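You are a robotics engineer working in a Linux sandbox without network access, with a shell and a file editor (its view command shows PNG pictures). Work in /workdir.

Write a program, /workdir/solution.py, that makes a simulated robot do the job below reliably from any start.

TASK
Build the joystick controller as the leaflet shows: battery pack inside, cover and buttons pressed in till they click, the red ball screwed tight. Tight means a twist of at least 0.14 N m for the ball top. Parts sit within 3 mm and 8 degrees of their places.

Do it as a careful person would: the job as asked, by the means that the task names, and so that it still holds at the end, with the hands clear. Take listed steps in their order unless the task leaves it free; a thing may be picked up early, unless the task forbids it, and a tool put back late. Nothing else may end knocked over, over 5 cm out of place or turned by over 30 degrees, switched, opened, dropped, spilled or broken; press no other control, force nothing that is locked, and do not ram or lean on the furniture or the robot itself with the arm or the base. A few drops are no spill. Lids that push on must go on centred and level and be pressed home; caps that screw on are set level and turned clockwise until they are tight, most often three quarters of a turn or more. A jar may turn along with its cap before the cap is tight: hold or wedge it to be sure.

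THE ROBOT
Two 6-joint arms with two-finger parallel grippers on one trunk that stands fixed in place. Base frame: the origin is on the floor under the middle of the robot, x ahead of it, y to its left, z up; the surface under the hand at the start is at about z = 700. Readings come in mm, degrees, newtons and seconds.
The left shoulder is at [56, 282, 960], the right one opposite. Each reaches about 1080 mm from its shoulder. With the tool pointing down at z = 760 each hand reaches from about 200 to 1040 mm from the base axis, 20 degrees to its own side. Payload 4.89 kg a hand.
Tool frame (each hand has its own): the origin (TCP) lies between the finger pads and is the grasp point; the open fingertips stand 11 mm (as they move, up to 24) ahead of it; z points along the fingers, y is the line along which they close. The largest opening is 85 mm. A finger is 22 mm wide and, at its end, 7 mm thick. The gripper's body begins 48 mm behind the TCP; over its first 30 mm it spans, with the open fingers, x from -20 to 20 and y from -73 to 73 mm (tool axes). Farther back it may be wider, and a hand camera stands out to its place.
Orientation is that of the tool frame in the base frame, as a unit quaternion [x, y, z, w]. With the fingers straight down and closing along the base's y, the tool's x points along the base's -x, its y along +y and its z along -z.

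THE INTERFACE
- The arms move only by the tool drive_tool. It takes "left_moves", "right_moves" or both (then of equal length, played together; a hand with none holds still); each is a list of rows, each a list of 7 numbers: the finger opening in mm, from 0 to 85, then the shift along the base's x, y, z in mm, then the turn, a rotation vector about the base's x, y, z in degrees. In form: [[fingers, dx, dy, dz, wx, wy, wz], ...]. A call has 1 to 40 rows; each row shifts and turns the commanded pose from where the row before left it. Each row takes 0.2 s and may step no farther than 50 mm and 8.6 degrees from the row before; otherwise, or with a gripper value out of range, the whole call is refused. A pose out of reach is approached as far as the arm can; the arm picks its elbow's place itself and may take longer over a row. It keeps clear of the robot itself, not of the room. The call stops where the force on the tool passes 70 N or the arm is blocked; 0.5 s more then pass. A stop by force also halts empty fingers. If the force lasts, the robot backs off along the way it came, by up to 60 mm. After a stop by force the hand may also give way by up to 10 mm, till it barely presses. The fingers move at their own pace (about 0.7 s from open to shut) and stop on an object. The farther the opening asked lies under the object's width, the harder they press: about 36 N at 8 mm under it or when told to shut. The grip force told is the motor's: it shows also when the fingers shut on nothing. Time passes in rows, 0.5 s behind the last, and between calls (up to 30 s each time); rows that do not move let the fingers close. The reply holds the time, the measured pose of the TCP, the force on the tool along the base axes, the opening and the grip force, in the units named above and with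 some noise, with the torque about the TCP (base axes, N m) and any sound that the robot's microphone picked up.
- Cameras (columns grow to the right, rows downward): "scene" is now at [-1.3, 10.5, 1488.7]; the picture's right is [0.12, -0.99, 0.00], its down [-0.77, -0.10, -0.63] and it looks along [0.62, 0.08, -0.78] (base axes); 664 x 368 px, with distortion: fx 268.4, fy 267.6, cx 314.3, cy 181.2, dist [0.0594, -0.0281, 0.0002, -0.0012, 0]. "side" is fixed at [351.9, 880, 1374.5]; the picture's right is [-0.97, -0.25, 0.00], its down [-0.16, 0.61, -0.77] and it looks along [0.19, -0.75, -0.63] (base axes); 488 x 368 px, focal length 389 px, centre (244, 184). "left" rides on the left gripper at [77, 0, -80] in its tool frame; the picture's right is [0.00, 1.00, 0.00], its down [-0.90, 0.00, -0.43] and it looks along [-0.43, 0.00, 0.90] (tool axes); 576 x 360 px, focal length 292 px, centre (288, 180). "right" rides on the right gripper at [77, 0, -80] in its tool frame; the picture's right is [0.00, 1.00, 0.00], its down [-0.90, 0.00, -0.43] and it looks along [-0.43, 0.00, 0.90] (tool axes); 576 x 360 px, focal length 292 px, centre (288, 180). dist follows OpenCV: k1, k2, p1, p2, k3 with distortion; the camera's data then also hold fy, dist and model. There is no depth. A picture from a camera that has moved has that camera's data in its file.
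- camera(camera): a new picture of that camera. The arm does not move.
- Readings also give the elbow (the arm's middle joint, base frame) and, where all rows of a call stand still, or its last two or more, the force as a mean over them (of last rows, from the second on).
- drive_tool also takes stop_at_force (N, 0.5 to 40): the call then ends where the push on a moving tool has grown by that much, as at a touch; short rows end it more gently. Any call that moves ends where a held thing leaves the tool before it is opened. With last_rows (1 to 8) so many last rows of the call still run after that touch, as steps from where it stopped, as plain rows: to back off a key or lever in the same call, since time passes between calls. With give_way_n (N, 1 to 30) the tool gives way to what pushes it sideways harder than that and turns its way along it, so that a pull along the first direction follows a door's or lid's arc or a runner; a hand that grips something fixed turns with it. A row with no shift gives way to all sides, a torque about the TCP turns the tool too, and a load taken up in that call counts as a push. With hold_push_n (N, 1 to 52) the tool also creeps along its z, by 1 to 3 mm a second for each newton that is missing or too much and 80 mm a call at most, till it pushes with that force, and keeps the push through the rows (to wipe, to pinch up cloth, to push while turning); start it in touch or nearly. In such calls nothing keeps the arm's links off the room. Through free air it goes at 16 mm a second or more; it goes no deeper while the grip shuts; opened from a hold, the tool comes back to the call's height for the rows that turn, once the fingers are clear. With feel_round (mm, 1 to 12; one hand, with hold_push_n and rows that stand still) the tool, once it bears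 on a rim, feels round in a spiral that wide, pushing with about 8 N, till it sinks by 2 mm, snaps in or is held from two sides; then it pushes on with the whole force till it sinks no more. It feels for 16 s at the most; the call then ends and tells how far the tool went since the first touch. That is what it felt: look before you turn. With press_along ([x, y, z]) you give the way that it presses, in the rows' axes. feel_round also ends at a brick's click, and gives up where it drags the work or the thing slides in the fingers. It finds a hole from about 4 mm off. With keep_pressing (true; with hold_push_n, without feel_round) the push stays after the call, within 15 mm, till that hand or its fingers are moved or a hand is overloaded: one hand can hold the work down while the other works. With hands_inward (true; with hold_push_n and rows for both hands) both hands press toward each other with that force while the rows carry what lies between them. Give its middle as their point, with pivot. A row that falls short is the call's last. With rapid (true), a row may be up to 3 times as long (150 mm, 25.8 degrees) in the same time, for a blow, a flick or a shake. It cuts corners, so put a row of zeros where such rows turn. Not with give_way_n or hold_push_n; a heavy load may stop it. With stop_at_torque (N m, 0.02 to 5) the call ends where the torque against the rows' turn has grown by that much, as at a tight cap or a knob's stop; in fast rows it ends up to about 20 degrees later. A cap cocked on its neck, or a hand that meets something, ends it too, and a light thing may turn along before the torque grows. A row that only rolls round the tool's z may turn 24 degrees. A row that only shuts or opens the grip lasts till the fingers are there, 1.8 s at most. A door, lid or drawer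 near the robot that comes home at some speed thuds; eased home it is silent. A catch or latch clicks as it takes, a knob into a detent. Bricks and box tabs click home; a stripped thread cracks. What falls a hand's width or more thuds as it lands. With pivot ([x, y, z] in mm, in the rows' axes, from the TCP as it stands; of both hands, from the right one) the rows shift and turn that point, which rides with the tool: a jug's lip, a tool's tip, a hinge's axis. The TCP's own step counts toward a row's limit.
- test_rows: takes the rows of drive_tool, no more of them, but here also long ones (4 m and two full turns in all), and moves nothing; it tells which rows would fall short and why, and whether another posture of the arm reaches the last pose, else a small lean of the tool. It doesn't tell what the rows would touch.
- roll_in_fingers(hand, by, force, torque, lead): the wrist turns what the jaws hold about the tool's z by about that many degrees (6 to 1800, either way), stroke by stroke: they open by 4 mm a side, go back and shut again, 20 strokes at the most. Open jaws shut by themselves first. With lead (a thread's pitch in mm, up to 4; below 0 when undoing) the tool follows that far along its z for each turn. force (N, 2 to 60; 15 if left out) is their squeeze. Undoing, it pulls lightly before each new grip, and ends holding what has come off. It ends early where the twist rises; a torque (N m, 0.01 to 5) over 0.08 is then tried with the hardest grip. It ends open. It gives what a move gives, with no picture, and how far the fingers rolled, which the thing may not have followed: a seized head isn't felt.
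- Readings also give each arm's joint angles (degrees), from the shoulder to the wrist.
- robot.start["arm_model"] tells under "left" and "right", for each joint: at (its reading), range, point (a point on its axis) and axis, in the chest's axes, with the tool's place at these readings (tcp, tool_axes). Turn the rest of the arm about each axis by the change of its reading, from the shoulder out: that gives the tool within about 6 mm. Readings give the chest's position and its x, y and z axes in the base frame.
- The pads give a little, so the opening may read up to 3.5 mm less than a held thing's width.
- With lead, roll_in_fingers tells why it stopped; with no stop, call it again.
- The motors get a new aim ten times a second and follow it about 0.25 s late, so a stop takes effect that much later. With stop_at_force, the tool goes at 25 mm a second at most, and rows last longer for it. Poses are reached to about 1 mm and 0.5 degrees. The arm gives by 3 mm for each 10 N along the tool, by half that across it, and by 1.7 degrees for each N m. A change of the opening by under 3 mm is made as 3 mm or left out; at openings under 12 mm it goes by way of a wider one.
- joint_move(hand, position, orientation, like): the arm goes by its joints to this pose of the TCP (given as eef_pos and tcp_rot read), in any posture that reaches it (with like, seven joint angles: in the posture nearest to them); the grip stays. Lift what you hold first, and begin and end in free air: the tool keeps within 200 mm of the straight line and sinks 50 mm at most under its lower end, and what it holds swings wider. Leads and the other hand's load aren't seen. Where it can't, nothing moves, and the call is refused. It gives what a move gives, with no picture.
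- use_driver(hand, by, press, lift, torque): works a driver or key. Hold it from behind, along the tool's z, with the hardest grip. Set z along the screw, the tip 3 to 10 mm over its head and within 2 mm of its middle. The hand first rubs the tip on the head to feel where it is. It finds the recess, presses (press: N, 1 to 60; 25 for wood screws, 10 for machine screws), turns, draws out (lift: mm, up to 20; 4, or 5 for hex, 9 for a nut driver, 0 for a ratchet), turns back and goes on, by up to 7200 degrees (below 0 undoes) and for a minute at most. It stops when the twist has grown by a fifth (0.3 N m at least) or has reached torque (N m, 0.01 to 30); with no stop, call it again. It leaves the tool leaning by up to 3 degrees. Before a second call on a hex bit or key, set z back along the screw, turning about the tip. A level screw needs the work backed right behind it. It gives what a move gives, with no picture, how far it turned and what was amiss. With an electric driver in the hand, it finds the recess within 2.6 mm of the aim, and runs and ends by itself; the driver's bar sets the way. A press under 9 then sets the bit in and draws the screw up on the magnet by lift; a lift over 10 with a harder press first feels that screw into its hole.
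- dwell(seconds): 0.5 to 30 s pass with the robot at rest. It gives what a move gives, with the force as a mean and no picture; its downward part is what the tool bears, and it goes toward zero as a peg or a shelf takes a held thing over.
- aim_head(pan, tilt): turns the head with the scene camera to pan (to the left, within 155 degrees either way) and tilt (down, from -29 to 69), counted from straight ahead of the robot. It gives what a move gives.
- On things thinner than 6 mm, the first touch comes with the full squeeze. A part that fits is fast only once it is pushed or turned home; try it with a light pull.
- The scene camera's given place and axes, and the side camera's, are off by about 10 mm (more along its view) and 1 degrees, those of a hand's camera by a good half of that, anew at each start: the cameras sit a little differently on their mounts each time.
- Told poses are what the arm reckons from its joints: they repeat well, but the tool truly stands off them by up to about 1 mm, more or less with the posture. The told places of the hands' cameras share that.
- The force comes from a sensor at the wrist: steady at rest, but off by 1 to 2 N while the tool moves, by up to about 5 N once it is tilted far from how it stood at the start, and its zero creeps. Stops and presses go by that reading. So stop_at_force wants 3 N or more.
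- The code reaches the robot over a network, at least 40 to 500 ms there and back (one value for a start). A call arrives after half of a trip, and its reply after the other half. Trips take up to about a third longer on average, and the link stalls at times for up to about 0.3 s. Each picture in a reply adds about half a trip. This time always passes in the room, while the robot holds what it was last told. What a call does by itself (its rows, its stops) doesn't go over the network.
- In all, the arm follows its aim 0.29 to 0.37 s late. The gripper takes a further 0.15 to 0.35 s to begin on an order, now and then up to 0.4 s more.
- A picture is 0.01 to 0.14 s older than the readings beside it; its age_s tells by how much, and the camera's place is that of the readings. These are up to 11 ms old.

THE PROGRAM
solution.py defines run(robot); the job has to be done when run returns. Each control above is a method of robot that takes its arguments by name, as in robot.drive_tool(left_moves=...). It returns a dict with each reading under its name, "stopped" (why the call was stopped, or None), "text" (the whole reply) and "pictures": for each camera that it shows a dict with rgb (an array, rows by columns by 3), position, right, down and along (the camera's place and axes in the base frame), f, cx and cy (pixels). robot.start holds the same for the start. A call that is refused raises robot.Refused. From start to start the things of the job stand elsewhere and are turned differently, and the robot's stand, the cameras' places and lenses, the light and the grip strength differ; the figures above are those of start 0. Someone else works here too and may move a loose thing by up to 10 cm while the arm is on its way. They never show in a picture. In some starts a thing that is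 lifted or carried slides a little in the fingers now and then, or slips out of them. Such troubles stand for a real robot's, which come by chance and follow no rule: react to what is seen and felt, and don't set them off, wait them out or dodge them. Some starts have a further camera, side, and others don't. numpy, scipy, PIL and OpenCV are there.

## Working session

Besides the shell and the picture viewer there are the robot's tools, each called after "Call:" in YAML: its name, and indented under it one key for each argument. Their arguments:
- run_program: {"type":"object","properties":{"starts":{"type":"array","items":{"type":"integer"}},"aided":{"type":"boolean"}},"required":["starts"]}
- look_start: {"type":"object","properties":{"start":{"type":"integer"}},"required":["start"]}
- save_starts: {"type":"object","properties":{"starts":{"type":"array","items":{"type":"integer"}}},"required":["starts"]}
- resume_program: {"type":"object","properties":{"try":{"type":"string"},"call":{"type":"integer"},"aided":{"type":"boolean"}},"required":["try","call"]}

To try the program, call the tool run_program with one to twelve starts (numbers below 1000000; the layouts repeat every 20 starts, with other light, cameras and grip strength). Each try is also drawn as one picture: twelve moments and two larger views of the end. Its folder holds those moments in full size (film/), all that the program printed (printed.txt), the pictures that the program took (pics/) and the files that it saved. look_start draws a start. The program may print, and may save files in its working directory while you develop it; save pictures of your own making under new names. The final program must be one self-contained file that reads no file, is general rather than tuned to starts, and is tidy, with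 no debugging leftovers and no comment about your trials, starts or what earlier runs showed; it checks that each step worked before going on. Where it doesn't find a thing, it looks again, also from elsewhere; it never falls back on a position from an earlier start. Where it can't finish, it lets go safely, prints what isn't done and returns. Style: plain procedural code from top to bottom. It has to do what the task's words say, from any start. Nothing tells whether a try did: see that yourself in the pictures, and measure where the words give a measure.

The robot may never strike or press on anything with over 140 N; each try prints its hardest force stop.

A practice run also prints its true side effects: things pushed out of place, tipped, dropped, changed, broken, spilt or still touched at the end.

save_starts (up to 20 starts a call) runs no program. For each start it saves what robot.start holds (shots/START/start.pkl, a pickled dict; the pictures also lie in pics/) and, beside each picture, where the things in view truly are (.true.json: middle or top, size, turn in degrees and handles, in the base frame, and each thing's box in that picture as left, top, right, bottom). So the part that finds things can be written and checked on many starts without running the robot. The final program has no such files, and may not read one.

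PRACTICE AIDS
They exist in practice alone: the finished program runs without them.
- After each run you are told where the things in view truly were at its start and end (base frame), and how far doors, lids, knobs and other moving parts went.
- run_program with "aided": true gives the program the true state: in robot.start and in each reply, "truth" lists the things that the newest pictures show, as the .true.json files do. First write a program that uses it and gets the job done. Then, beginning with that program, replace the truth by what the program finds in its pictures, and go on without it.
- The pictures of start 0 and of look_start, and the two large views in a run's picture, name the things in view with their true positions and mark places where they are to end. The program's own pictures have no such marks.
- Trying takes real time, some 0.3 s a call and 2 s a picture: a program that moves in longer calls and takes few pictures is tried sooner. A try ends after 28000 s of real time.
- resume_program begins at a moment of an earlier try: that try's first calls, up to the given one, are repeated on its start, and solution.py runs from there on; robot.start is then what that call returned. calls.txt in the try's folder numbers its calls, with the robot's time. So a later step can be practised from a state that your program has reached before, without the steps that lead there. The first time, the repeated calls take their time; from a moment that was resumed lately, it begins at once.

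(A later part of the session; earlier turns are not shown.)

```bash
cd /workdir && sed -n 1,330p src/6_steps.py
```

```text
# ---------------------------------------------------------------- finding a part

def look_down(arm, place, height):
    """A picture from nearly straight above this place of the table."""
    travel(arm, pose((place[0] + 25.0, place[1], arm["panel"] - CASE_HEIGHT + height), TOOL_DOWN), 85.0)
    return picture(arm)


def within_reach(arm, point):
    return reachable(arm, point) and before_leaflet(arm["work"]["case"], point)


def failures(work, name, frame):
    """The poses about this place in which the part was thought to be and could not be taken."""
    return [other for other in work["failed at"][name]
            if np.linalg.norm((middle_of(name, frame) - middle_of(name, other))[:2]) < 10]


def rated(work, name, quality, frame):
    """The quality of a find, less for each time it has failed there and for lying down without a cause."""
    doubt = sum(0.15 if other[:3, 2] @ frame[:3, 2] > 0.9 else 0.05 for other in failures(work, name, frame))
    return quality - doubt - (0.0 if upright(frame) else 0.03 if work["mishap"] else 0.25)


def survey(arm, view, wanted):
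    """Notes where this picture shows the hand's other loose parts. Returns the wanted one's quality and pose."""
    work, result = arm["work"], (0.0, None)
    seats = [seat_pose(work["case"], name)[:3, 3] for name in work["done"]]
    unmoved = {name: middle_of(name, frame) for name, frame in work["parts"].items()
               if name not in work["done"] and colour_match(view, name, frame) > 0.5}
    for name in (name for name, part in PARTS.items() if name not in work["done"] and part["hand"] == arm["hand"]):
        known = work["parts"].get(name)
        if name != wanted and known is not None:
            if name in unmoved or not in_sight(view, middle_of(name, known)[None])[0]:
                continue
        taken = seats + [place for other, place in unmoved.items() if other != name]
        finds = [(rated(work, name, quality, frame), frame)
                 for quality, frame in spot(view, name, work["case"], taken, name == wanted)
                 if quality > POSSIBLE and within_reach(arm, middle_of(name, frame))]
        best = max(finds, key=lambda find: find[0], default=(0.0, None))
        if name == wanted:
            result = best
        elif best[0] > SURE:
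            work["parts"][name] = best[1]
    return result


def find_part(arm, name):
    """Looks for the part where it was last seen, then ever farther around. Returns its pose and a view from above."""
    work, side = arm["work"], SIDE[arm["hand"]]
    known = work["parts"].get(name)
    last = apply(work["case"], (-40, side * 290, 0))[:2] if known is None else middle_of(name, known)[:2]
    grid = [np.array([x, side * y]) for x in (360.0, 560.0, 760.0) for y in (-250.0, -50.0, 200.0, 480.0)]
    stations = [(last, 185.0)] * (known is not None) + [(last - [60, 0], 300.0)]
    stations += [(last + [shift, 0], 185.0) for shift in (-80, 80)]
    stations += [(place, 300.0) for place in sorted(grid, key=lambda place: np.linalg.norm(place + [40, 0] - last))]
    best = (0.0, None, None)
    for place, height in stations:
        retries = 0 if best[1] is None else min(len(failures(work, name, best[1])), 3)
        if best[0] + 0.15 * retries > (SURE if np.linalg.norm(place - last) < 250 else LIKELY):
            break
        if not reachable(arm, place + [25, 0]) or (height < 200 and not within_reach(arm, np.r_[place, TABLE_Z])):
            continue
        view = look_down(arm, place, height)
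        quality, frame = survey(arm, view, name)
        if frame is not None and (height > 200 or np.linalg.norm(middle_of(name, frame)[:2] - place) > 45):
            view = look_down(arm, middle_of(name, frame), 185.0 + 35 * over_case(work["case"], frame[:3, 3]))
            quality, frame = survey(arm, view, name)
        if quality > best[0]:
            best = (quality, frame, view)
    if best[1] is None:
        raise GiveUp("the %s is not to be found" % name)
    work["parts"][name] = best[1]
    return best[1:]


# ---------------------------------------------------------------- taking and carrying a part

def floor_under(arm, name, frame):
    """The level that the part rests on, and the level that the fingertips must stay above."""
    table, low = arm["panel"] - CASE_HEIGHT, lowest(name, frame)
    if over_case(arm["work"]["case"], middle_of(name, frame)):
        return arm["panel"], arm["panel"]
    levels = table + np.array([0, TRAY_FLOOR] + [RAIL_TOP] * (name == "washer"))
    level = levels[np.abs(levels - low).argmin()]
    return level, min(level, table + TRAY_FLOOR)


def grip_for(name, frame):
    """The width between the fingers, the height gripped and how far past it the fingertips go."""
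    width, height, tips = PARTS[name]["grip"] if upright(frame) else PARTS[name].get("fallen_grip", PARTS[name]["grip"])
    return width, height, height - tips if upright(frame) else 6.0


def grip_pose(name, frame, axes, floor):
    """The tool's pose for a deep grip on the part with these axes, the fingertips above the floor."""
    width, height, depth = grip_for(name, frame)
    middle = apply(frame, height * UP)
    corner = middle[2] + depth * axes[2, 2] - PAD_HALF_WIDTH * abs(axes[2, 0])
    depth -= max(floor + 0.5 - corner, 0) / -axes[2, 2]
    return pose(middle + (depth - fingertip(width)) * axes[:, 2], axes)


def loose_parts(work, but):
    return {name: frame for name, frame in work["parts"].items() if name != but and name not in work["done"]}


def clearance(arm, name, tool, opening):
    """About how far the open gripper at this pose stays from things, and the loose part that it meets, if any."""
    work = arm["work"]
    things = [(None, frame, solids) for frame, solids in built(work) + [(work["case"], CASE_SOLIDS)]]
    things += [(other, frame, PARTS[other]["solids"]) for other, frame in loose_parts(work, name).items()]
    fingers = gripper_solids(opening)
    finger_points = apply(tool, joined([solid_lines(solid, UP, 4.0) for solid in fingers])[0])
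    for margin in (0.0, 1.5, 3.0):
        for other, frame, solids in things:
            points = apply(frame, joined([solid_lines(solid, 300 * UP, 4.0) for solid in solids])[0])
            high_points = points[points[:, 2] > finger_points[:, 2].min()]
            low_fingers = finger_points[finger_points[:, 2] < points[:, 2].max() - 0.1]
            if inside(fingers, apply(inverse(tool), high_points), margin).any() \
                    or inside(solids, apply(inverse(frame), low_fingers), margin).any():
                return margin - 1.5, other if margin == 0 else None
    return 3.0, None


def choose_grip(arm, name, frame):
    """The tool's axes and the opening that keep clearest of the part's neighbours, and the one still in the way."""
    work = arm["work"]
    if yaw_period(name, nearest_rest(name, frame)):
        yaws = [wrapped(heading(frame[:3, 1]) - 90, 180)]
    else:
        first = heading(work["case"][:3, 0]) - 90 * SIDE[arm["hand"]] * (name == "washer")
        yaws = [wrapped(first + change, 181) for change in (0, 30, -30, 60, -60, 90)]
        yaws = np.roll(yaws, len(failures(work, name, frame)))
    floor, best = floor_under(arm, name, frame)[1], None
    for opening in grip_for(name, frame)[0] + np.array([14.0, 7.0]):
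        for axes in map(tool_axes, yaws):
            room, neighbour = clearance(arm, name, grip_pose(name, frame, axes, floor), opening)
            if best is None or room > best[0]:
                best = (room, axes, opening, neighbour)
    return best[1:]


def refit(arm, views, name, frame):
    """The part's pose from several views, put on its floor where it is near it, and the share of edges met."""
    solids, rest = PARTS[name]["solids"], nearest_rest(name, frame)
    turning = 3.0 if yaw_period(name, rest) else 0.01
    covers = [(raised(arm["work"]["case"], -1.0), CASE_SOLIDS[:1])]
    free, share = fit_part(views, solids, frame, (3, 3, 3, 2, 2, turning), (6, 4, 3, 2), covers)
    flat = resting(name, middle_of(name, free), floor_under(arm, name, free)[0], rest, heading(free[:3, 1]) - 90)
    flat, flat_share = fit_part(views, solids, flat, (3, 3, 0.01, 0.01, 0.01, turning), (3, 2, 1.5), covers)
    alike = abs((middle_of(name, flat) - middle_of(name, free))[2]) < 2.5 and flat[:3, 2] @ free[:3, 2] > 0.997
    return (flat, max(flat_share, share)) if alike or flat_share > share - 0.1 else (free, share)


def holding(arm):
    load = arm["load"]
    return bool(load) and not stopped_by(arm, "left the tool") and abs(reading(arm, "width") - load["width"]) < 3.5


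def centred(held, height):
    """A part's pose in the tool frame once the fingers have pushed it to their middle and squared it."""
    own_z = unit(held[:3, 2] * [1, 0, 1])
    own_y = np.array([0.0, 1.0 if held[1, 1] > 0 else -1.0, 0.0])
    axes = np.stack([np.cross(own_y, own_z), own_y, own_z], -1)
    return pose(apply(held, height * UP) * [1, 0, 1] - height * own_z, axes)


def mistaken(view, name, frame):
    """Whether the colour at this pose suits another part of the same shape better."""
    twins = [other for other, part in PARTS.items() if part["solids"] == PARTS[name]["solids"]]
    return max(colour_fill(view, other, frame) for other in twins) > colour_fill(view, name, frame) + 0.4


def close_in(arm, name, frame, view, axes, opening):
    """Brings the open fingers around the part, with a look from above it and one from there.

    Returns its pose, or None if it isn't where it was seen or the fingers meet something."""
    part = PARTS[name]
    needed = 0.55 * part["clear"] * 0.6 ** min(len(failures(arm["work"], name, frame)), 2)
    for stage in ("above", "around"):
        grip = grip_pose(name, frame, axes, floor_under(arm, name, frame)[1])
        tips = apply(grip, fingertip(opening) * UP)[2] - PAD_HALF_WIDTH * abs(axes[2, 0])
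        above = raised(grip, max(apply(frame, hull(name))[:, 2].max() + 10 - tips, 22.0))
        if stage == "above":
            there = travel(arm, raised(above, 25), opening) and move(arm, above, hold=1, stop_at_force=5)
        else:
            if np.linalg.norm((above - arm["aim"])[:2, 3]) > 1.5:
                move(arm, at_height(above, arm["aim"][2, 3]))
            there = move(arm, grip, step=3.0, hold=1, stop_at_force=5)
            if not there and tool_pose(arm)[2, 3] < grip[2, 3] + 3:
                there = move(arm, raised(arm["aim"], 1.0), hold=1)
        if not there:
            arm["work"]["mishap"] = True
            return None
        before, view = view, picture(arm)
        closer, share = refit(arm, [before, view], name, frame)
        newest = fit_part([view], part["solids"], closer, (0.3,) * 6, (2,))[1]
        if min(share, newest) < needed or np.linalg.norm((closer - frame)[:2, 3]) > 4 \
                or (stage == "above" and mistaken(view, name, closer)):
            return None
        frame = arm["work"]["parts"][name] = closer
    return frame


def lift(arm):
    """Lifts the gripped part clear of its place. Tells whether it is still held."""
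    name = arm["load"]["name"]
    arm["work"]["handled"].add(name)
    arm["work"]["failed at"][name] = []
    top = raised(arm["aim"], max(arm["panel"] + 22 - lowest(name, load_pose(arm)), 35.0))
    return shift_load(arm, raised(arm["aim"], 12), step=6.0) and shift_load(arm, top)


def take(arm, name, frame, view, axes, opening):
    """Grips the part and lifts it. Tells whether it is in the hand."""
    closer = close_in(arm, name, frame, view, axes, opening)
    if closer is not None:
        width, height, _ = grip_for(name, closer)
        move(arm, opening=width - 10, hold=2)
        arm["load"] = {"name": name, "width": width, "pose": centred(inverse(tool_pose(arm)) @ closer, height)}
        if holding(arm):
            return lift(arm)
        arm["load"] = None
        move(arm, opening=opening, hold=1)
    arm["work"]["failed at"][name].append(frame)
    rise(arm, 50)
    return False


def fish_out(arm, name, frame, axes):
    """Grips a part as it comes, across the usual way and above a tray's rim, and lifts it.

    Tells whether it is in the hand."""
    if yaw_period(name, nearest_rest(name, frame)):
        axes = tool_axes(wrapped(heading(frame[:3, 1]), 180))
    opening = np.ptp(apply(frame, hull(name)) @ axes[:, 1]) + 17
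    tips = floor_under(arm, name, frame)[1] + 8
    grip = pose(np.r_[middle_of(name, frame)[:2], tips + fingertip(opening)], axes)
    if travel(arm, raised(grip, 50), opening) and colour_fill(picture(arm), name, frame) > 0.2:
        move(arm, grip, step=3.0, stop_at_force=5)
        if tool_pose(arm)[2, 3] < grip[2, 3] + 8:
            move(arm, raised(arm["aim"], 2.0), opening=0.0, hold=4)
            if reading(arm, "width") > np.ptp(hull(name), axis=0).min() - 8:
                arm["load"] = {"name": name, "width": reading(arm, "width"), "pose": inverse(tool_pose(arm)) @ frame}
                return lift(arm)
            move(arm, opening=opening, hold=1)
    arm["work"]["failed at"][name].append(frame)
    rise(arm, 50)
    return False


def load_pose(arm):
    return tool_pose(arm) @ arm["load"]["pose"]


def let_go(arm, room=6.0, hold=1):
    """Opens the fingers by this much and notes where the part was."""
    load = arm["load"]
    arm["work"]["parts"][load["name"]], arm["load"] = load_pose(arm), None
    move(arm, opening=load["width"] + room, hold=hold)


def still_held(arm):
    """Tells whether the part is in the fingers; if not, lets it come to rest and clears the place."""
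    if holding(arm):
        return True
    arm["work"]["mishap"] = True
    let_go(arm, hold=6)
    rise(arm, 40, step=15.0)
    return False


def shift_load(arm, goal, step=25.0):
    """Moves the tool with its load through free air. Tells whether the part is still held."""
    move(arm, goal, step=step, hold=1)
    if holding(arm) and arm["reply"]["stopped"]:
        raise GiveUp("the way of the %s is blocked" % arm["load"]["name"])
    return still_held(arm)


def carry(arm, goal):
    """Carries the held part, at the height it needs, to above this pose and down to it. Tells if it is still held."""
    name, to_tool = arm["load"]["name"], inverse(arm["load"]["pose"])
    here = load_pose(arm)
    path = np.linspace(here[:2, 3], goal[:2, 3], 40)
    near_shaft = np.linalg.norm(path - apply(arm["work"]["case"], SHAFT + (0,))[:2], axis=1).min() < 62
    level = max(arm["panel"] + (SHAFT_HEIGHT + 14 if near_shaft else 22), lowest(name, goal))
    way = [here, raised(here, max(level - lowest(name, here), 0)), raised(goal, level - lowest(name, goal)), goal]
    for before, after in zip(way, way[1:]):
        change = np.abs(after - before)
        if (change.max() > 2.0 or change[:3, :3].max() > 0.02) and not shift_load(arm, after @ to_tool):
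            return False
    return True


def check_grip(arm, view):
    """Corrects the held part's pose in the tool frame where this picture shows that it has slid or swung."""
    load = arm["load"]
    part = PARTS[load["name"]]
    local = dict(view, pose=inverse(view["tool"]) @ view["pose"], tool=np.eye(4))
    grasp = pose(part["grip"][1] * UP)
    solids = [(kind, middle - grasp[:3, 3], size) for kind, middle, size in part["solids"]]
    before = load["pose"] @ grasp
    results = []
    for swings, doubt in ((0.0,), 0.01), ((0.0, -14.0, 14.0), 0.01 if load["name"] == "ball" else 4.0):
        best = (before, 0.3)
        for guess in [(0, 0, slide, 0, swing, 0) for swing in swings for slide in (0, 3, 6, 9, 12, -3)]:
            now, share = fit_part([local], solids, nudged(before, guess), (0.2, 0.1, 3, 0.01, doubt, 0.01),
                                  (6, 4, 3, 2, 1.5))
            if share > best[1] + 0.04:
                best = (now, share)
            if best[1] > 0.85 * part["clear"]:
                break
        results.append(best)
    (slid, slid_share), (swung, swung_share) = results
    slide = slid[2, 3] - before[2, 3]
    if swung_share > slid_share + 0.12 and abs(turn_vector(swung[:3, :3] @ before[:3, :3].T)[1]) > 7:
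        load["pose"] = swung @ inverse(grasp)
    elif slide > 1.0 or slide < -2.5:
        load["pose"] = raised(load["pose"], slide)


def put_down(arm, rest=0.0, yaw=None):
    """Sets the held part down on the free table in front of the case, in this rest pose, and lets go."""
    work, name, to_tool = arm["work"], arm["load"]["name"], inverse(arm["load"]["pose"])
    others = [frame[:2, 3] for frame in loose_parts(work, name).values()]
    places = [apply(work["case"], (-CASE_HALF[0] - 120, y, 0))[:2] for y in (0, -70, 70)]
```

```bash
cd /workdir && sed -n 330,600p src/6_steps.py
```

```text
    places = [apply(work["case"], (-CASE_HALF[0] - 120, y, 0))[:2] for y in (0, -70, 70)]
    place = max(places, key=lambda place: min([np.linalg.norm(place - other) for other in others] + [130.0]))
    yaw = heading(load_pose(arm)[:3, 1]) - 90 if yaw is None else yaw
    goal = resting(name, place, arm["panel"] - CASE_HEIGHT, rest, yaw)
    if carry(arm, raised(goal, CASE_HEIGHT + 22)) and shift_load(arm, raised(goal, 25) @ to_tool, step=20.0):
        move(arm, raised(goal, -3) @ to_tool, step=1.5, stop_at_force=3)
        let_go(arm, 15.0, hold=2)
        move(arm, nudged(arm["aim"], np.r_[-30 * arm["aim"][:3, 2] + 15 * UP, 0, 0, 0]), step=15.0)
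        rise(arm, 110)


def turn_over(arm, name, frame, view):
    """Brings a fallen part a step nearer to standing upright.

    First it is laid down in the open, its top to the side away from the arm. There the hand takes it
    leaning one way, leans far over the other way and sets it down."""
    work, away = arm["work"], -90 * SIDE[arm["hand"]]
    rest = nearest_rest(name, frame)
    period = yaw_period(name, rest)
    askew = wrapped(heading(frame[:3, 1]) - 90 - away, period) if period else 0.0
    work["mishap"] = True
    if in_the_open(work["case"], middle_of(name, frame)) and abs(askew) < 25:
        frame = resting(name, middle_of(name, frame), lowest(name, frame), rest, away + askew)
        swing = min(rest, FARTHEST_SWING)
        axes = tool_axes(askew - away, swing - FARTHEST_LEAN)
        if take(arm, name, frame, view, axes, grip_for(name, frame)[0] + 15):
            put_down(arm, rest - swing, away)
    elif take(arm, name, frame, view, *choose_grip(arm, name, frame)[:2]):
        yaw = heading(load_pose(arm)[:3, 1]) - 90
        put_down(arm, rest, yaw + wrapped(away - yaw, period) if period else yaw)


# ---------------------------------------------------------------- fitting a part

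def over_seat(arm, height):
    """The held part's pose, upright, with its foot this far over its entry."""
    name, case = arm["load"]["name"], arm["work"]["case"]
    part, ahead = PARTS[name], heading(case[:3, 0])
    yaw = heading((arm["aim"] @ arm["load"]["pose"])[:3, 1]) - 90
    if name != "washer":
        yaw += wrapped(ahead, 180) - lean_and_yaw(arm["aim"][:3, :3])[2]
    if part["period"]:
        yaw += wrapped(ahead - yaw, 180)
    return pose(apply(case, part["seat"][:2] + (part["entry"] + height,)), turn([0, 0, yaw]))


def depth_reached(arm):
    return arm["panel"] + PARTS[arm["load"]["name"]]["entry"] - load_pose(arm)[2, 3]


def lead_in(arm):
    """Leads the held part into its hole or onto the shaft. Tells whether it went in; if not, the hand is empty."""
    load = arm["load"]
    part = PARTS[load["name"]]
    for _ in range(4):
        if not carry(arm, over_seat(arm, 14.0 if part["entry"] else 22.0)):
            return False
        view = picture(arm)
        check_grip(arm, view)
        if not track_case(arm, view):
            refind_case(arm)
            continue
        goal = over_seat(arm, 3.0)
        if np.linalg.norm((goal - load_pose(arm))[:2, 3]) > 6:
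            continue
        needed = part["within"]
        if settle(arm, goal @ inverse(load["pose"]), load["pose"][:3, 3], step=5.0):
            move(arm, raised(arm["aim"], -3.0 - part["sink"]), step=1.5, stop_at_force=4)
            if -2.0 < depth_reached(arm) < needed and holding(arm):
                move(arm, hold=4, hold_push_n=5, feel_round=2.5)
                needed -= 2.0 * stopped_by(arm, "held from two sides")
        if not still_held(arm):
            return False
        if depth_reached(arm) > needed:
            return True
        rise(arm, max(depth_reached(arm), 0) + 14, step=8.0)
    put_down(arm)
    return False


def bring(arm, name):
    """Finds the part, takes it and leads it in, or else does one step to get at it. Tells whether it is in."""
    work = arm["work"]
    frame, view = find_part(arm, name)
    axes, opening, neighbour = choose_grip(arm, name, frame)
    if neighbour and not work["failed at"][neighbour]:
        frame, view = find_part(arm, neighbour)
        if take(arm, neighbour, frame, view, *choose_grip(arm, neighbour, frame)[:2]):
            put_down(arm, nearest_rest(neighbour, frame))
    elif len(failures(work, name, frame)) % 3 == 2 and name != "washer" \
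            and not in_the_open(work["case"], middle_of(name, frame)):
        if fish_out(arm, name, frame, axes):
            put_down(arm, nearest_rest(name, frame))
    elif not upright(frame):
        turn_over(arm, name, frame, view)
    elif take(arm, name, frame, view, axes, opening) and lead_in(arm):
        if PARTS[name]["ending"] != "screw":
            let_go(arm)
            rise(arm, 30 + 25 * (name == "washer"), step=15.0)
        return True
    return False


def press_home(arm, name, snaps_before):
    """Presses on the part's middle with shut fingers. Tells whether it went home, with a click if it has one."""
    part, clicks = PARTS[name], PARTS[name]["ending"] == "click"
    home = pose(apply(seat_pose(arm["work"]["case"], name), (part["height"] + fingertip(0)) * UP),
                tool_axes(lean_and_yaw(arm["aim"][:3, :3])[2]))
    travel(arm, raised(home, 22), 0.0)
    move(arm, raised(home, -3), step=2.0, stop_at_force=4)
    if tool_pose(arm)[2, 3] > home[2, 3] + 4:
        move(arm, hold=4, hold_push_n=8)
    is_home = False
    if -2.5 < tool_pose(arm)[2, 3] - home[2, 3] < 4:
        for force in (15, 25, 35, 45, 52) if clicks else (8, 20):
            move(arm, hold=4, hold_push_n=force)
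            proud = abs(tool_pose(arm)[2, 3] - home[2, 3])
            is_home = arm["snaps"] > snaps_before or (force > 50 and proud < 0.7) if clicks else proud < 1.5
            if is_home:
                break
    rise(arm, 45, step=20.0)
    return is_home


def ball_grip(arm, height, yaw):
    """The tool's pose around the ball where it stands on the thread, this far over its seat."""
    ball = seat_pose(arm["work"]["case"], "ball", height)
    return grip_pose("ball", ball, tool_axes(wrapped(heading(ball[:3, 0]), 180) + yaw), ball[2, 3])


def screw_down(arm, height):
    """Rolls the ball down the thread; an empty hand takes it at this height first. Tells whether it got seated."""
    if arm["load"] is None:
        travel(arm, ball_grip(arm, height + 35, 0), 50.0)
        if not move(arm, ball_grip(arm, height, 0), step=3.0, hold=1, stop_at_force=5):
            return False
        move(arm, opening=25.0, hold=2)
    arm["work"]["parts"]["ball"], arm["load"] = seat_pose(arm["work"]["case"], "ball"), None
    if abs(reading(arm, "width") - PARTS["ball"]["grip"][0]) > 3.5:
        return False
    move(arm, hold=3, hold_push_n=5)
    for _ in range(6):
        command(arm, "roll_in_fingers", hand=arm["hand"], by=720, force=20, torque=0.2, lead=1.0)
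        arm["aim"], arm["opening"] = tool_pose(arm), reading(arm, "width")
        if arm["reply"]["stopped"]:
            break
    return stopped_by(arm, "twist")


def tighten(arm):
    """Turns the seated ball with the hardest grip till the wrist feels a firm twist, and a little more."""
    for twist in TWISTS:
        grip = ball_grip(arm, 0.0, 25)
        grip[:2, 3] = tool_pose(arm)[:2, 3]
        move(arm, opening=50.0)
        move(arm, grip, hold=1)
        move(arm, opening=0.0, hold=2)
        move(arm, nudged(grip, (0, 0, 0, 0, 0, -50)), swing=1.5, stop_at_torque=twist)
        if stopped_by(arm, "torque"):
            move(arm, nudged(arm["aim"], (0, 0, 0, 0, 0, -8)), swing=2.0)
            return True
    return False


def sits(arm, name):
    """How far above its seat the part stands, or None if a look doesn't show it there."""
    part, work = PARTS[name], arm["work"]
    for _ in range(2):
        seat = seat_pose(work["case"], name)
        top = max(part["height"], part["entry"] - part["seat"][2])
        travel(arm, pose(apply(seat, (top + 65) * UP), TOOL_DOWN), 60.0)
        view = picture(arm)
        if track_case(arm, view, [(seat, part["solids"])]):
            break
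        refind_case(arm)
    covers = [(work["case"], CASE_SOLIDS[1:] * (name in ("sleeve", "washer")))] + built(work)
    body = (raised(work["case"], -8.5 if name == "battery" else -1.0), CASE_SOLIDS[:1])
    best, best_share = None, 0.45
    for height in (0.0, 4.0, 8.0):
        seat = seat_pose(work["case"], name, height)
        frame, share = fit_part([view], part["solids"], seat, (0.3, 0.3, 3, 1, 1, 0.01), (4, 3, 2, 1.5),
                                covers + [body])
        if share > best_share and frame[2, 2] > np.cos(np.radians(8)) and colour_fill(view, name, frame, covers) > 0.2:
            best, best_share = frame[2, 3] - seat[2, 3] + height, share + 0.05
    return best


def fasten(arm, name, height, snaps_before):
    """Presses or screws the part home, as it needs. Tells whether it is home."""
    ending = PARTS[name]["ending"]
    if ending in ("push", "click"):
        return press_home(arm, name, snaps_before)
    if ending == "screw":
        tight = screw_down(arm, height) and tighten(arm)
        move(arm, opening=55.0, hold=1)
        rise(arm, 45, step=15.0)
        if not tight:
            return False
    height = sits(arm, name)
    return height is not None and height < 2.5


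def fit_in(arm, name):
    """Brings one part to its seat and fastens it, over again where a step fails."""
    work, snaps_before, attempts = arm["work"], arm["snaps"], 0
    for _ in range(16):
        at_seat = name in work["handled"] and over_case(work["case"], work["parts"][name][:3, 3])
        height = sits(arm, name) if at_seat and attempts < 3 else None
        if height is None:
            snaps_before, attempts = arm["snaps"], 0
            if not bring(arm, name):
                continue
        if fasten(arm, name, height, snaps_before):
            work["done"].append(name)
            return
        attempts += 1
    raise GiveUp("the %s would not go in" % name)


def leave_safely(arm):
    """Sets down what the hand still holds, where it was taken from, and parks the arm."""
    if holding(arm):
        origin = arm["work"]["parts"][arm["load"]["name"]] @ inverse(arm["load"]["pose"])
        rise(arm, max(arm["panel"] + 130 - tool_pose(arm)[2, 3], 0))
        move(arm, at_height(origin, arm["aim"][2, 3]), step=25.0, stop_at_force=10)
        move(arm, at_height(arm["aim"], origin[2, 3] - 3), step=5.0, stop_at_force=4)
        let_go(arm)
    park(arm)


def run(robot):
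    work = {"case": None, "parts": {}, "done": [], "handled": set(), "mishap": False,
            "failed at": {name: [] for name in PARTS}}
    arms = {hand: new_arm(robot, hand, work) for hand in SIDE}
    arm = arms["right"]
    try:
        for hand in SIDE:
            park(arms[hand])
        calibrate(arm)
        for name, part in PARTS.items():
            if part["hand"] != arm["hand"]:
                park(arm)
                arm = arms[part["hand"]]
                work["case"] = at_height(work["case"], arm["panel"])
                if arm["table"] is None:
                    calibrate(arm)
            fit_in(arm, name)
        print("The controller is built.")
    except (GiveUp, robot.Refused, ValueError, cv2.error) as trouble:
        missing = ", ".join(name for name in PARTS if name not in work["done"])
        print("Not done: %s. Still to fit: %s." % (trouble, missing))
    leave_safely(arm)
```

```bash
cd /workdir && cat dev/build.sh dev/hook.py dev/trouble.py dev/plan2.py && dev/build.sh dev/hook.py && python3 -c "import solution"
```

```text
#!/bin/bash
cd /workdir; cat src/*.py "$@" > solution.py; python3 -m py_compile solution.py && python3 -m pyflakes solution.py 2>/dev/null; wc -l solution.py


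# ---- dev instrumentation
import time as _time, pickle as _pickle, traceback as _tb
np.set_printoptions(suppress=True, precision=2, linewidth=200)
_S = {'n': 0, 'depth': 0}
def _log(*a):
    with open('log.txt', 'a') as f: print(' ' * _S['depth'], *a, file=f)
def _fmt(x):
    if isinstance(x, np.ndarray) and x.shape == (4, 4): return 'P%s z%s y%.1f' % (x[:3, 3].round(1), x[:3, 2].round(2), heading(x[:3, 1]) - 90)
    if isinstance(x, np.ndarray) and x.shape == (3, 3): return 'R%s' % lean_and_yaw(x).round(0)
    if isinstance(x, np.ndarray): return str(x) if x.size < 5 else 'arr'
    if isinstance(x, dict): return '' if 'robot' in x else 'view%s' % x.get('n', '') if 'rgb' in x else 'dict'
    if isinstance(x, (tuple, list)): return '(' + ', '.join(_fmt(i) for i in x[:4]) + ')'
    if isinstance(x, (float, np.floating)): return '%.2f' % x
    return str(x)
def _wrap(name, quiet=False):
    f = globals()[name]
    def g(*a, **k):
        if not quiet: _log('>', name, *[_fmt(x) for x in a if not isinstance(x, list)]); _S['depth'] += 1
        try: r = f(*a, **k)
        finally: _S['depth'] -= not quiet
        _log('<', name, *([_fmt(x) for x in a if isinstance(x, str)] if quiet else []), '=', _fmt(r)); return r
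    globals()[name] = g
for _n in 'calibrate find_part take fish_out put_down turn_over lead_in press_home sits screw_down tighten fit_in refind_case'.split(): _wrap(_n)
for _n in 'survey choose_grip refit track_case'.split(): _wrap(_n, True)
_check_grip = check_grip
def check_grip(arm, view):
    b = arm['load']['pose']; _check_grip(arm, view); _log('< check_grip', arm['load']['name'], _fmt(b), 'CHANGED ' + _fmt(arm['load']['pose']) if np.abs(b - arm['load']['pose']).max() > 0 else '')
_still_held = still_held
def still_held(arm):
    if not holding(arm): _log('> lose', _fmt(load_pose(arm)))
    return _still_held(arm)
_fit_case = fit_case
def fit_case(*a, **k):
    r = _fit_case(*a, **k); _log('  case', _fmt(r[0]), 'share %.2f' % r[2]); return r
_command = command
def command(arm, control, **k):
    r = _command(arm, control, **k); h = arm['hand']
    extra = [l for l in r['text'].split('\n') if not l.startswith(('t:', 'left_', 'right_', 'chest', 'head pan', 'left joints', 'right joints')) and 'changed by as much' not in l]
    rows = k.get(h + '_moves')
    if control != 'dwell': _log('.', control[:5], h[0], rows and (rows[0][0], np.sum(rows, 0)[1:].round(1)), {a: b for a, b in k.items() if 'moves' not in a} or '', 'at', r[h + '_eef_pos'], 'F', r[h + '_wrist_force'], 'w', r[h + '_width'], 't', r['t'], *extra)
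    return r
_NAMES = {'battery': 'battery pack', 'cover': 'battery cover', 'sleeve': 'sleeve', 'washer': 'washer', 'ball': 'ball top'}
def _truth(arm):
    name = next((n for n in PARTS if n not in arm['work']['done'] and n not in _S.get('skip', ())), None)
    return name and [(t['centre'], t['yaw'], t['tilt']) for t in _S.get('truth') or [] if _NAMES.get(name, name + ' arcade') in t['name']] or ''
_picture = picture
def picture(arm):
    v = _picture(arm); _S['n'] += 1; v['n'] = _S['n']
    w = arm['work']
    _pickle.dump(dict(jpg=cv2.imencode('.png', np.clip(v['rgb'], 0, 255).round().astype(np.uint8))[1], view={a: b for a, b in v.items() if a != 'rgb'}, work=w, panel=arm['panel'], mount=arm['mount'], load=arm['load']), open('v%03d.pkl' % _S['n'], 'wb'))
    _log('picture', _S['n'], _truth(arm)); return v
_run = run
def run(robot):
    t = _time.process_time()
    class R:
        def __getattr__(self, n): return getattr(robot0, n)
        def camera(self, **k):
            r = robot0.camera(**k); _S['truth'] = r.get('truth'); return r
    robot0, robot = robot, R()
    try: _run(robot)
    except Exception: _log(_tb.format_exc()); print(_tb.format_exc()[-700:])
    print('cpu %.0f s, pictures %d' % (_time.process_time() - t, _S['n']))


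# ---- dev: induced drops.  PLAN[name] = (fraction of the way, lean before release, yaw)
import random as _random
_move = move
def move(arm, goal=None, opening=None, **k):
    load = arm['load']
    if load and goal is not None and load['name'] in PLAN and np.linalg.norm((goal - arm['aim'])[:2, 3]) > 100:
        f, lean, yaw = PLAN.pop(load['name'])
        _log('INDUCED drop %.2f lean %d' % (f, lean))
        was, start = arm['opening'], arm['aim']
        def at(f): return pose(start[:3, 3] + f * (goal - start)[:3, 3], start[:3, :3])
        if lean:
            g = raised(at(f), 8); g[:3, :3] = turn([-SIDE[arm['hand']] * lean, 0, 0]) @ turn([0, 0, yaw]) @ g[:3, :3]
            _move(arm, g, step=25.0); _move(arm, opening=load['width'] + 10, hold=2); _move(arm, raised(at(f), 8), opening=was, hold=1)
        else:
            d = (goal - start)[:3, 3]; n = max(int(np.linalg.norm(d) / 25), 3); m = int(round(f * n))
            rows = [[was, *map(float, d / n), 0, 0, 0]] * max(m - 2, 0) + [[load['width'] + 8, *map(float, d / n * (f > 0)), 0, 0, 0]] * 3
            command(arm, 'drive_tool', **{arm['hand'] + '_moves': rows}); arm['aim'] = tool_pose(arm)
            _move(arm, opening=was, hold=2)
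        return False
    return _move(arm, goal, opening, **k)
_fit_in2 = fit_in
def fit_in(arm, name):
    if name in ONLY:
        try: _fit_in2(arm, name)
        except GiveUp as e:
            _log('GIVEUP', e); print('GIVEUP', e); _S.setdefault('skip', set()).add(name)
            if holding(arm): leave_safely(arm)
    else: _S.setdefault('skip', set()).add(name)

ONLY = ['battery', 'cover', 'sleeve', 'washer', 'ball']
PLAN = dict(battery=(0.1, 60, 0), cover=(0.1, 62, 0), sleeve=(0.3, 40, 90), washer=(0.2, 0, 0))
1534 solution.py
```

Call:
run_program:
  starts: [40,51,52,53,54,55,56,57]

```text
start 40: the program ran to its end; ended at 1063 s after 452 calls; force stops 0; side effects: none; picture: runs/035_start40/film.png
truly, at the start (base frame, mm): battery pack middle [640.0, 375.0, 717.0], turned -90.0 degrees; lever sleeve middle [462.0, 518.0, 716.0], turned -29.0 degrees; dust washer middle [535.0, 335.0, 714.0], turned -90.0 degrees; red arcade button middle [585.0, -153.0, 721.0], turned -175.0 degrees; yellow arcade button middle [727.0, -221.0, 721.0], turned -175.0 degrees; green arcade button middle [652.0, -147.0, 721.0], turned -175.0 degrees; blue arcade button middle [659.0, -227.0, 721.0], turned -175.0 degrees; orange arcade button middle [591.0, -233.0, 721.0], turned -175.0 degrees; teal arcade button middle [517.0, -159.0, 721.0], turned -175.0 degrees; small white arcade button middle [524.0, -238.0, 721.0], turned -175.0 degrees; small pink arcade button middle [720.0, -142.0, 721.0], turned -175.0 degrees; battery cover middle [720.0, 375.0, 714.0], turned -90.0 degrees; ball top middle [587.0, 375.0, 721.0], turned -180.0 degrees; button tray middle [622.0, -190.0, 706.0], turned -85.0 degrees; lever parts tray middle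 [625.0, 375.0, 708.0], turned -90.0 degrees; joystick controller case middle [640.0, 100.0, 748.0], turned -90.0 degrees
truly, at the end (base frame, mm): battery pack middle [708.0, 170.0, 735.0], turned -89.0 degrees; lever sleeve middle [615.0, 178.0, 769.0], turned -30.0 degrees; dust washer middle [614.0, 178.0, 754.0], turned -90.0 degrees; red arcade button middle [642.0, 88.0, 747.0], turned -171.0 degrees; yellow arcade button middle [652.0, 44.0, 747.0], turned -170.0 degrees; green arcade button middle [642.0, 0.0, 747.0], turned -171.0 degrees; blue arcade button middle [588.0, 88.0, 747.0], turned -171.0 degrees; orange arcade button middle [598.0, 44.0, 747.0], turned -171.0 degrees; teal arcade button middle [588.0, 0.0, 747.0], turned -171.0 degrees; small white arcade button middle [708.0, 55.0, 747.0], turned -172.0 degrees; small pink arcade button middle [708.0, 5.0, 747.0], turned -172.0 degrees; battery cover middle [708.0, 170.0, 758.0], turned -90.0 degrees; ball top middle [615.0, 178.0, 802.0], turned 123.0 degrees; lever parts tray middle [625.0, 375.0, 708.0], turned -90.0 degrees; game chip middle [810.0, 530.0, 703.0], turned 90.0 degrees; game chip middle [810.0, 490.0, 703.0], turned 90.0 degrees
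The controller is built.
cpu 23 s, pictures 69

start 51: the program ran to its end; ended at 955 s after 447 calls; force stops 0; side effects: none; picture: runs/035_start51/film.png
truly, at the start (base frame, mm): battery pack middle [640.0, 325.0, 717.0], turned -90.0 degrees; lever sleeve middle [535.0, 365.0, 721.0], turned -90.0 degrees; dust washer middle [535.0, 285.0, 714.0], turned -90.0 degrees; red arcade button middle [590.0, -195.0, 721.0], turned -179.0 degrees; yellow arcade button middle [727.0, -274.0, 721.0], turned -179.0 degrees; green arcade button middle [658.0, -195.0, 721.0], turned -179.0 degrees; blue arcade button middle [659.0, -275.0, 721.0], turned -179.0 degrees; orange arcade button middle [591.0, -275.0, 721.0], turned -179.0 degrees; teal arcade button middle [522.0, -196.0, 721.0], turned -179.0 degrees; small white arcade button middle [523.0, -276.0, 721.0], turned -179.0 degrees; small pink arcade button middle [726.0, -194.0, 721.0], turned -179.0 degrees; battery cover middle [720.0, 325.0, 714.0], turned -90.0 degrees; ball top middle [587.0, 325.0, 721.0], turned -180.0 degrees; button tray middle [624.0, -235.0, 706.0], turned -89.0 degrees; lever parts tray middle [625.0, 325.0, 708.0], turned -90.0 degrees; game chip middle [911.0, 500.0, 837.0], turned 91.0 degrees
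truly, at the end (base frame, mm): battery pack middle [708.0, 120.0, 735.0], turned -89.0 degrees; lever sleeve middle [614.0, 128.0, 769.0], turned -91.0 degrees; dust washer middle [615.0, 129.0, 754.0], turned -90.0 degrees; red arcade button middle [642.0, 38.0, 747.0], turned -180.0 degrees; yellow arcade button middle [652.0, -6.0, 747.0], turned -178.0 degrees; green arcade button middle [642.0, -50.0, 747.0], turned -179.0 degrees; blue arcade button middle [588.0, 38.0, 747.0], turned -179.0 degrees; orange arcade button middle [598.0, -6.0, 747.0], turned -179.0 degrees; teal arcade button middle [588.0, -50.0, 747.0], turned -178.0 degrees; small white arcade button middle [708.0, 5.0, 747.0], turned -178.0 degrees; small pink arcade button middle [708.0, -45.0, 747.0], turned -180.0 degrees; battery cover middle [708.0, 120.0, 758.0], turned -90.0 degrees; ball top middle [615.0, 128.0, 802.0], turned 124.0 degrees; lever parts tray middle [625.0, 325.0, 708.0], turned -90.0 degrees; button tray middle [624.0, -235.0, 706.0], turned -89.0 degrees; game chip middle [810.0, 520.0, 703.0], turned 90.0 degrees
The controller is built.
cpu 24 s, pictures 70

start 52: the program ran to its end; ended at 943 s after 447 calls; force stops 0; side effects: none; picture: runs/035_start52/film.png
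truly, at the start (base frame, mm): battery pack middle [690.0, 275.0, 717.0], turned -90.0 degrees; lever sleeve middle [585.0, 315.0, 721.0], turned -90.0 degrees; dust washer middle [585.0, 235.0, 714.0], turned -90.0 degrees; red arcade button middle [641.0, -246.0, 721.0], turned -174.0 degrees; yellow arcade button middle [785.0, -313.0, 721.0], turned -174.0 degrees; green arcade button middle [709.0, -240.0, 721.0], turned -174.0 degrees; blue arcade button middle [717.0, -319.0, 721.0], turned -174.0 degrees; orange arcade button middle [649.0, -326.0, 721.0], turned -174.0 degrees; teal arcade button middle [574.0, -253.0, 721.0], turned -174.0 degrees; small white arcade button middle [581.0, -333.0, 721.0], turned -174.0 degrees; small pink arcade button middle [777.0, -233.0, 721.0], turned -174.0 degrees; battery cover middle [770.0, 275.0, 714.0], turned -90.0 degrees; ball top middle [637.0, 275.0, 721.0], turned -180.0 degrees; lever parts tray middle [675.0, 275.0, 708.0], turned -90.0 degrees; button tray middle [679.0, -283.0, 706.0], turned -84.0 degrees; joystick controller case middle [690.0, 0.0, 748.0], turned -90.0 degrees
truly, at the end (base frame, mm): battery pack middle [759.0, 70.0, 735.0], turned -90.0 degrees; lever sleeve middle [665.0, 78.0, 769.0], turned -90.0 degrees; dust washer middle [665.0, 78.0, 754.0], turned -90.0 degrees; red arcade button middle [692.0, -12.0, 747.0], turned -171.0 degrees; yellow arcade button middle [702.0, -56.0, 747.0], turned -171.0 degrees; green arcade button middle [692.0, -100.0, 747.0], turned -171.0 degrees; blue arcade button middle [638.0, -12.0, 747.0], turned -171.0 degrees; orange arcade button middle [648.0, -56.0, 747.0], turned -170.0 degrees; teal arcade button middle [638.0, -100.0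, 747.0], turned -171.0 degrees; small white arcade button middle [758.0, -45.0, 747.0], turned -169.0 degrees; small pink arcade button middle [758.0, -95.0, 747.0], turned -170.0 degrees; battery cover middle [758.0, 70.0, 758.0], turned -90.0 degrees; ball top middle [665.0, 78.0, 802.0], turned 117.0 degrees; button tray middle [679.0, -283.0, 706.0], turned -84.0 degrees; lever parts tray middle [675.0, 274.0, 708.0], turned -90.0 degrees
The controller is built.
cpu 23 s, pictures 69

start 53: the program ran to its end; ended at 888 s after 459 calls; force stops 0; side effects: none; picture: runs/035_start53/film.png
truly, at the start (base frame, mm): battery pack middle [692.0, 264.0, 717.0], turned -90.0 degrees; lever sleeve middle [586.0, 303.0, 721.0], turned -90.0 degrees; dust washer middle [587.0, 223.0, 714.0], turned -90.0 degrees; red arcade button middle [635.0, -274.0, 721.0], turned -174.0 degrees; yellow arcade button middle [779.0, -339.0, 721.0], turned -174.0 degrees; green arcade button middle [703.0, -267.0, 721.0], turned -174.0 degrees; blue arcade button middle [711.0, -346.0, 721.0], turned -174.0 degrees; orange arcade button middle [644.0, -353.0, 721.0], turned -174.0 degrees; teal arcade button middle [567.0, -281.0, 721.0], turned -174.0 degrees; small white arcade button middle [576.0, -361.0, 721.0], turned -174.0 degrees; small pink arcade button middle [770.0, -259.0, 721.0], turned -174.0 degrees; battery cover middle [772.0, 264.0, 714.0], turned -90.0 degrees; ball top middle [639.0, 263.0, 721.0], turned -180.0 degrees; button tray middle [673.0, -310.0, 706.0], turned -84.0 degrees; lever parts tray middle [677.0, 263.0, 708.0], turned -90.0 degrees; joystick controller case middle [690.0, 0.0, 748.0], turned -90.0 degrees
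truly, at the end (base frame, mm): battery pack middle [757.0, 70.0, 735.0], turned -89.0 degrees; lever sleeve middle [664.0, 78.0, 769.0], turned -90.0 degrees; dust washer middle [664.0, 79.0, 754.0], turned -89.0 degrees; red arcade button middle [691.0, -12.0, 747.0], turned -170.0 degrees; yellow arcade button middle [701.0, -56.0, 747.0], turned -170.0 degrees; green arcade button middle [692.0, -100.0, 747.0], turned -171.0 degrees; blue arcade button middle [637.0, -12.0, 747.0], turned -172.0 degrees; orange arcade button middle [647.0, -56.0, 747.0], turned -170.0 degrees; teal arcade button middle [638.0, -100.0, 747.0], turned -172.0 degrees; small white arcade button middle [757.0, -44.0, 747.0], turned -169.0 degrees; small pink arcade button middle [758.0, -94.0, 747.0], turned -171.0 degrees; battery cover middle [757.0, 71.0, 758.0], turned -90.0 degrees; ball top middle [664.0, 78.0, 802.0], turned 123.0 degrees; button tray middle [673.0, -310.0, 706.0], turned -84.0 degrees; lever parts tray middle [677.0, 263.0, 708.0], turned -90.0 degrees
The controller is built.
cpu 26 s, pictures 70

start 54: the program ran to its end; ended at 873 s after 443 calls; force stops 0; side effects: none; picture: runs/035_start54/film.png
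truly, at the start (base frame, mm): battery pack middle [640.0, 325.0, 717.0], turned -90.0 degrees; lever sleeve middle [500.0, 472.0, 716.0], turned -147.0 degrees; dust washer middle [535.0, 285.0, 714.0], turned -90.0 degrees; red arcade button middle [589.0, -179.0, 721.0], turned -177.0 degrees; yellow arcade button middle [728.0, -253.0, 721.0], turned -177.0 degrees; green arcade button middle [657.0, -176.0, 721.0], turned -177.0 degrees; blue arcade button middle [660.0, -256.0, 721.0], turned -177.0 degrees; orange arcade button middle [593.0, -259.0, 721.0], turned -177.0 degrees; teal arcade button middle [521.0, -182.0, 721.0], turned -177.0 degrees; small white arcade button middle [525.0, -262.0, 721.0], turned -177.0 degrees; small pink arcade button middle [725.0, -173.0, 721.0], turned -177.0 degrees; battery cover middle [720.0, 325.0, 714.0], turned -90.0 degrees; ball top middle [587.0, 325.0, 721.0], turned -180.0 degrees; joystick controller case middle [640.0, 50.0, 748.0], turned -90.0 degrees; lever parts tray middle [625.0, 325.0, 708.0], turned -90.0 degrees; button tray middle [625.0, -218.0, 706.0], turned -87.0 degrees
truly, at the end (base frame, mm): battery pack middle [708.0, 120.0, 735.0], turned -89.0 degrees; lever sleeve middle [614.0, 128.0, 769.0], turned -144.0 degrees; dust washer middle [615.0, 128.0, 754.0], turned -90.0 degrees; red arcade button middle [642.0, 38.0, 747.0], turned -176.0 degrees; yellow arcade button middle [652.0, -6.0, 747.0], turned -170.0 degrees; green arcade button middle [642.0, -50.0, 747.0], turned -177.0 degrees; blue arcade button middle [588.0, 38.0, 747.0], turned -176.0 degrees; orange arcade button middle [598.0, -6.0, 747.0], turned -176.0 degrees; teal arcade button middle [588.0, -50.0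, 747.0], turned -176.0 degrees; small white arcade button middle [708.0, 5.0, 747.0], turned -178.0 degrees; small pink arcade button middle [708.0, -45.0, 747.0], turned -178.0 degrees; battery cover middle [708.0, 120.0, 758.0], turned -90.0 degrees; ball top middle [615.0, 128.0, 802.0], turned 124.0 degrees; lever parts tray middle [625.0, 325.0, 708.0], turned -90.0 degrees; game chip middle [810.0, 520.0, 703.0], turned 90.0 degrees; game chip middle [810.0, 560.0, 703.0], turned 90.0 degrees
The controller is built.
cpu 25 s, pictures 69

start 55: the program ran to its end; ended at 915 s after 443 calls; force stops 0; side effects: none; picture: runs/035_start55/film.png
truly, at the start (base frame, mm): battery pack middle [740.0, 275.0, 717.0], turned -90.0 degrees; lever sleeve middle [643.0, 413.0, 716.0], turned -21.0 degrees; dust washer middle [635.0, 235.0, 714.0], turned -90.0 degrees; red arcade button middle [689.0, -235.0, 721.0], turned -179.0 degrees; yellow arcade button middle [827.0, -312.0, 721.0], turned -179.0 degrees; green arcade button middle [757.0, -233.0, 721.0], turned -179.0 degrees; blue arcade button middle [759.0, -313.0, 721.0], turned -179.0 degrees; orange arcade button middle [691.0, -315.0, 721.0], turned -179.0 degrees; teal arcade button middle [621.0, -236.0, 721.0], turned -179.0 degrees; small white arcade button middle [623.0, -316.0, 721.0], turned -179.0 degrees; small pink arcade button middle [825.0, -232.0, 721.0], turned -179.0 degrees; battery cover middle [820.0, 275.0, 714.0], turned -90.0 degrees; ball top middle [687.0, 275.0, 721.0], turned -180.0 degrees; button tray middle [724.0, -274.0, 706.0], turned -89.0 degrees; joystick controller case middle [740.0, 0.0, 748.0], turned -90.0 degrees; lever parts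 tray middle [725.0, 275.0, 708.0], turned -90.0 degrees
truly, at the end (base frame, mm): battery pack middle [808.0, 70.0, 735.0], turned -89.0 degrees; lever sleeve middle [715.0, 79.0, 769.0], turned -20.0 degrees; dust washer middle [715.0, 79.0, 754.0], turned -90.0 degrees; red arcade button middle [742.0, -12.0, 747.0], turned -178.0 degrees; yellow arcade button middle [752.0, -56.0, 747.0], turned -178.0 degrees; green arcade button middle [742.0, -100.0, 747.0], turned -178.0 degrees; blue arcade button middle [688.0, -12.0, 747.0], turned -178.0 degrees; orange arcade button middle [698.0, -56.0, 747.0], turned -179.0 degrees; teal arcade button middle [688.0, -100.0, 747.0], turned -178.0 degrees; small white arcade button middle [808.0, -44.0, 747.0], turned -176.0 degrees; small pink arcade button middle [808.0, -94.0, 747.0], turned -178.0 degrees; battery cover middle [807.0, 71.0, 758.0], turned -90.0 degrees; ball top middle [714.0, 78.0, 802.0], turned 123.0 degrees
The controller is built.
cpu 24 s, pictures 69

start 56: the program ran to its end; ended at 912 s after 453 calls; force stops 0; side effects: none; picture: runs/035_start56/film.png
truly, at the start (base frame, mm): battery pack middle [590.0, 325.0, 717.0], turned -90.0 degrees; lever sleeve middle [485.0, 365.0, 721.0], turned -90.0 degrees; dust washer middle [485.0, 285.0, 714.0], turned -90.0 degrees; red arcade button middle [549.0, -186.0, 721.0], turned -178.0 degrees; yellow arcade button middle [687.0, -263.0, 721.0], turned -178.0 degrees; green arcade button middle [617.0, -185.0, 721.0], turned -178.0 degrees; blue arcade button middle [619.0, -265.0, 721.0], turned -178.0 degrees; orange arcade button middle [551.0, -266.0, 721.0], turned -178.0 degrees; teal arcade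 button middle [481.0, -188.0, 721.0], turned -178.0 degrees; small white arcade button middle [483.0, -268.0, 721.0], turned -178.0 degrees; small pink arcade button middle [685.0, -183.0, 721.0], turned -178.0 degrees; battery cover middle [670.0, 325.0, 714.0], turned -90.0 degrees; ball top middle [537.0, 325.0, 721.0], turned -180.0 degrees; game chip middle [861.0, 500.0, 837.0], turned 91.0 degrees; button tray middle [584.0, -225.0, 706.0], turned -88.0 degrees; lever parts tray middle [575.0, 325.0, 708.0], turned -90.0 degrees
truly, at the end (base frame, mm): battery pack middle [658.0, 120.0, 735.0], turned -90.0 degrees; lever sleeve middle [564.0, 128.0, 769.0], turned -91.0 degrees; dust washer middle [564.0, 128.0, 754.0], turned -90.0 degrees; red arcade button middle [592.0, 38.0, 747.0], turned -179.0 degrees; yellow arcade button middle [602.0, -6.0, 747.0], turned -177.0 degrees; green arcade button middle [592.0, -50.0, 747.0], turned -178.0 degrees; blue arcade button middle [538.0, 38.0, 747.0], turned -178.0 degrees; orange arcade button middle [548.0, -6.0, 747.0], turned -179.0 degrees; teal arcade button middle [538.0, -50.0, 747.0], turned -179.0 degrees; small white arcade button middle [658.0, 5.0, 747.0], turned -176.0 degrees; small pink arcade button middle [658.0, -45.0, 747.0], turned -178.0 degrees; battery cover middle [658.0, 120.0, 758.0], turned -89.0 degrees; ball top middle [565.0, 128.0, 802.0], turned 123.0 degrees; lever parts tray middle [575.0, 325.0, 708.0], turned -90.0 degrees; game chip middle [760.0, 520.0, 703.0], turned 90.0 degrees; game chip middle [760.0, 480.0, 703.0], turned 90.0 degrees
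The controller is built.
cpu 27 s, pictures 72

start 57: the program ran to its end; ended at 858 s after 457 calls; force stops 0; side effects: none; picture: runs/035_start57/film.png
truly, at the start (base frame, mm): battery pack middle [690.0, 325.0, 717.0], turned -90.0 degrees; lever sleeve middle [553.0, 472.0, 716.0], turned 5.0 degrees; dust washer middle [585.0, 285.0, 714.0], turned -90.0 degrees; red arcade button middle [651.0, -189.0, 721.0], turned 177.0 degrees; yellow arcade button middle [782.0, -276.0, 721.0], turned 177.0 degrees; green arcade button middle [718.0, -193.0, 721.0], turned 177.0 degrees; blue arcade button middle [714.0, -272.0, 721.0], turned 177.0 degrees; orange arcade button middle [646.0, -269.0, 721.0], turned 177.0 degrees; teal arcade button middle [583.0, -185.0, 721.0], turned 177.0 degrees; small white arcade button middle [578.0, -265.0, 721.0], turned 177.0 degrees; small pink arcade button middle [786.0, -196.0, 721.0], turned 177.0 degrees; battery cover middle [770.0, 325.0, 714.0], turned -90.0 degrees; ball top middle [637.0, 325.0, 721.0], turned -180.0 degrees; button tray middle [682.0, -231.0, 706.0], turned -93.0 degrees; lever parts tray middle [675.0, 325.0, 708.0], turned -90.0 degrees; joystick controller case middle [690.0, 50.0, 748.0], turned -90.0 degrees
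truly, at the end (base frame, mm): battery pack middle [757.0, 120.0, 735.0], turned -91.0 degrees; lever sleeve middle [665.0, 128.0, 769.0], turned 17.0 degrees; dust washer middle [665.0, 128.0, 754.0], turned -90.0 degrees; red arcade button middle [692.0, 38.0, 747.0], turned 175.0 degrees; yellow arcade button middle [702.0, -6.0, 747.0], turned 177.0 degrees; green arcade button middle [692.0, -50.0, 747.0], turned 171.0 degrees; blue arcade button middle [638.0, 38.0, 747.0], turned 172.0 degrees; orange arcade button middle [648.0, -6.0, 747.0], turned 174.0 degrees; teal arcade button middle [638.0, -50.0, 747.0], turned 176.0 degrees; small white arcade button middle [758.0, 5.0, 747.0], turned 177.0 degrees; small pink arcade button middle [758.0, -45.0, 747.0], turned 175.0 degrees; battery cover middle [758.0, 120.0, 758.0], turned -90.0 degrees; ball top middle [665.0, 128.0, 802.0], turned 122.0 degrees; lever parts tray middle [675.0, 325.0, 708.0], turned -90.0 degrees
The controller is built.
cpu 24 s, pictures 69
```

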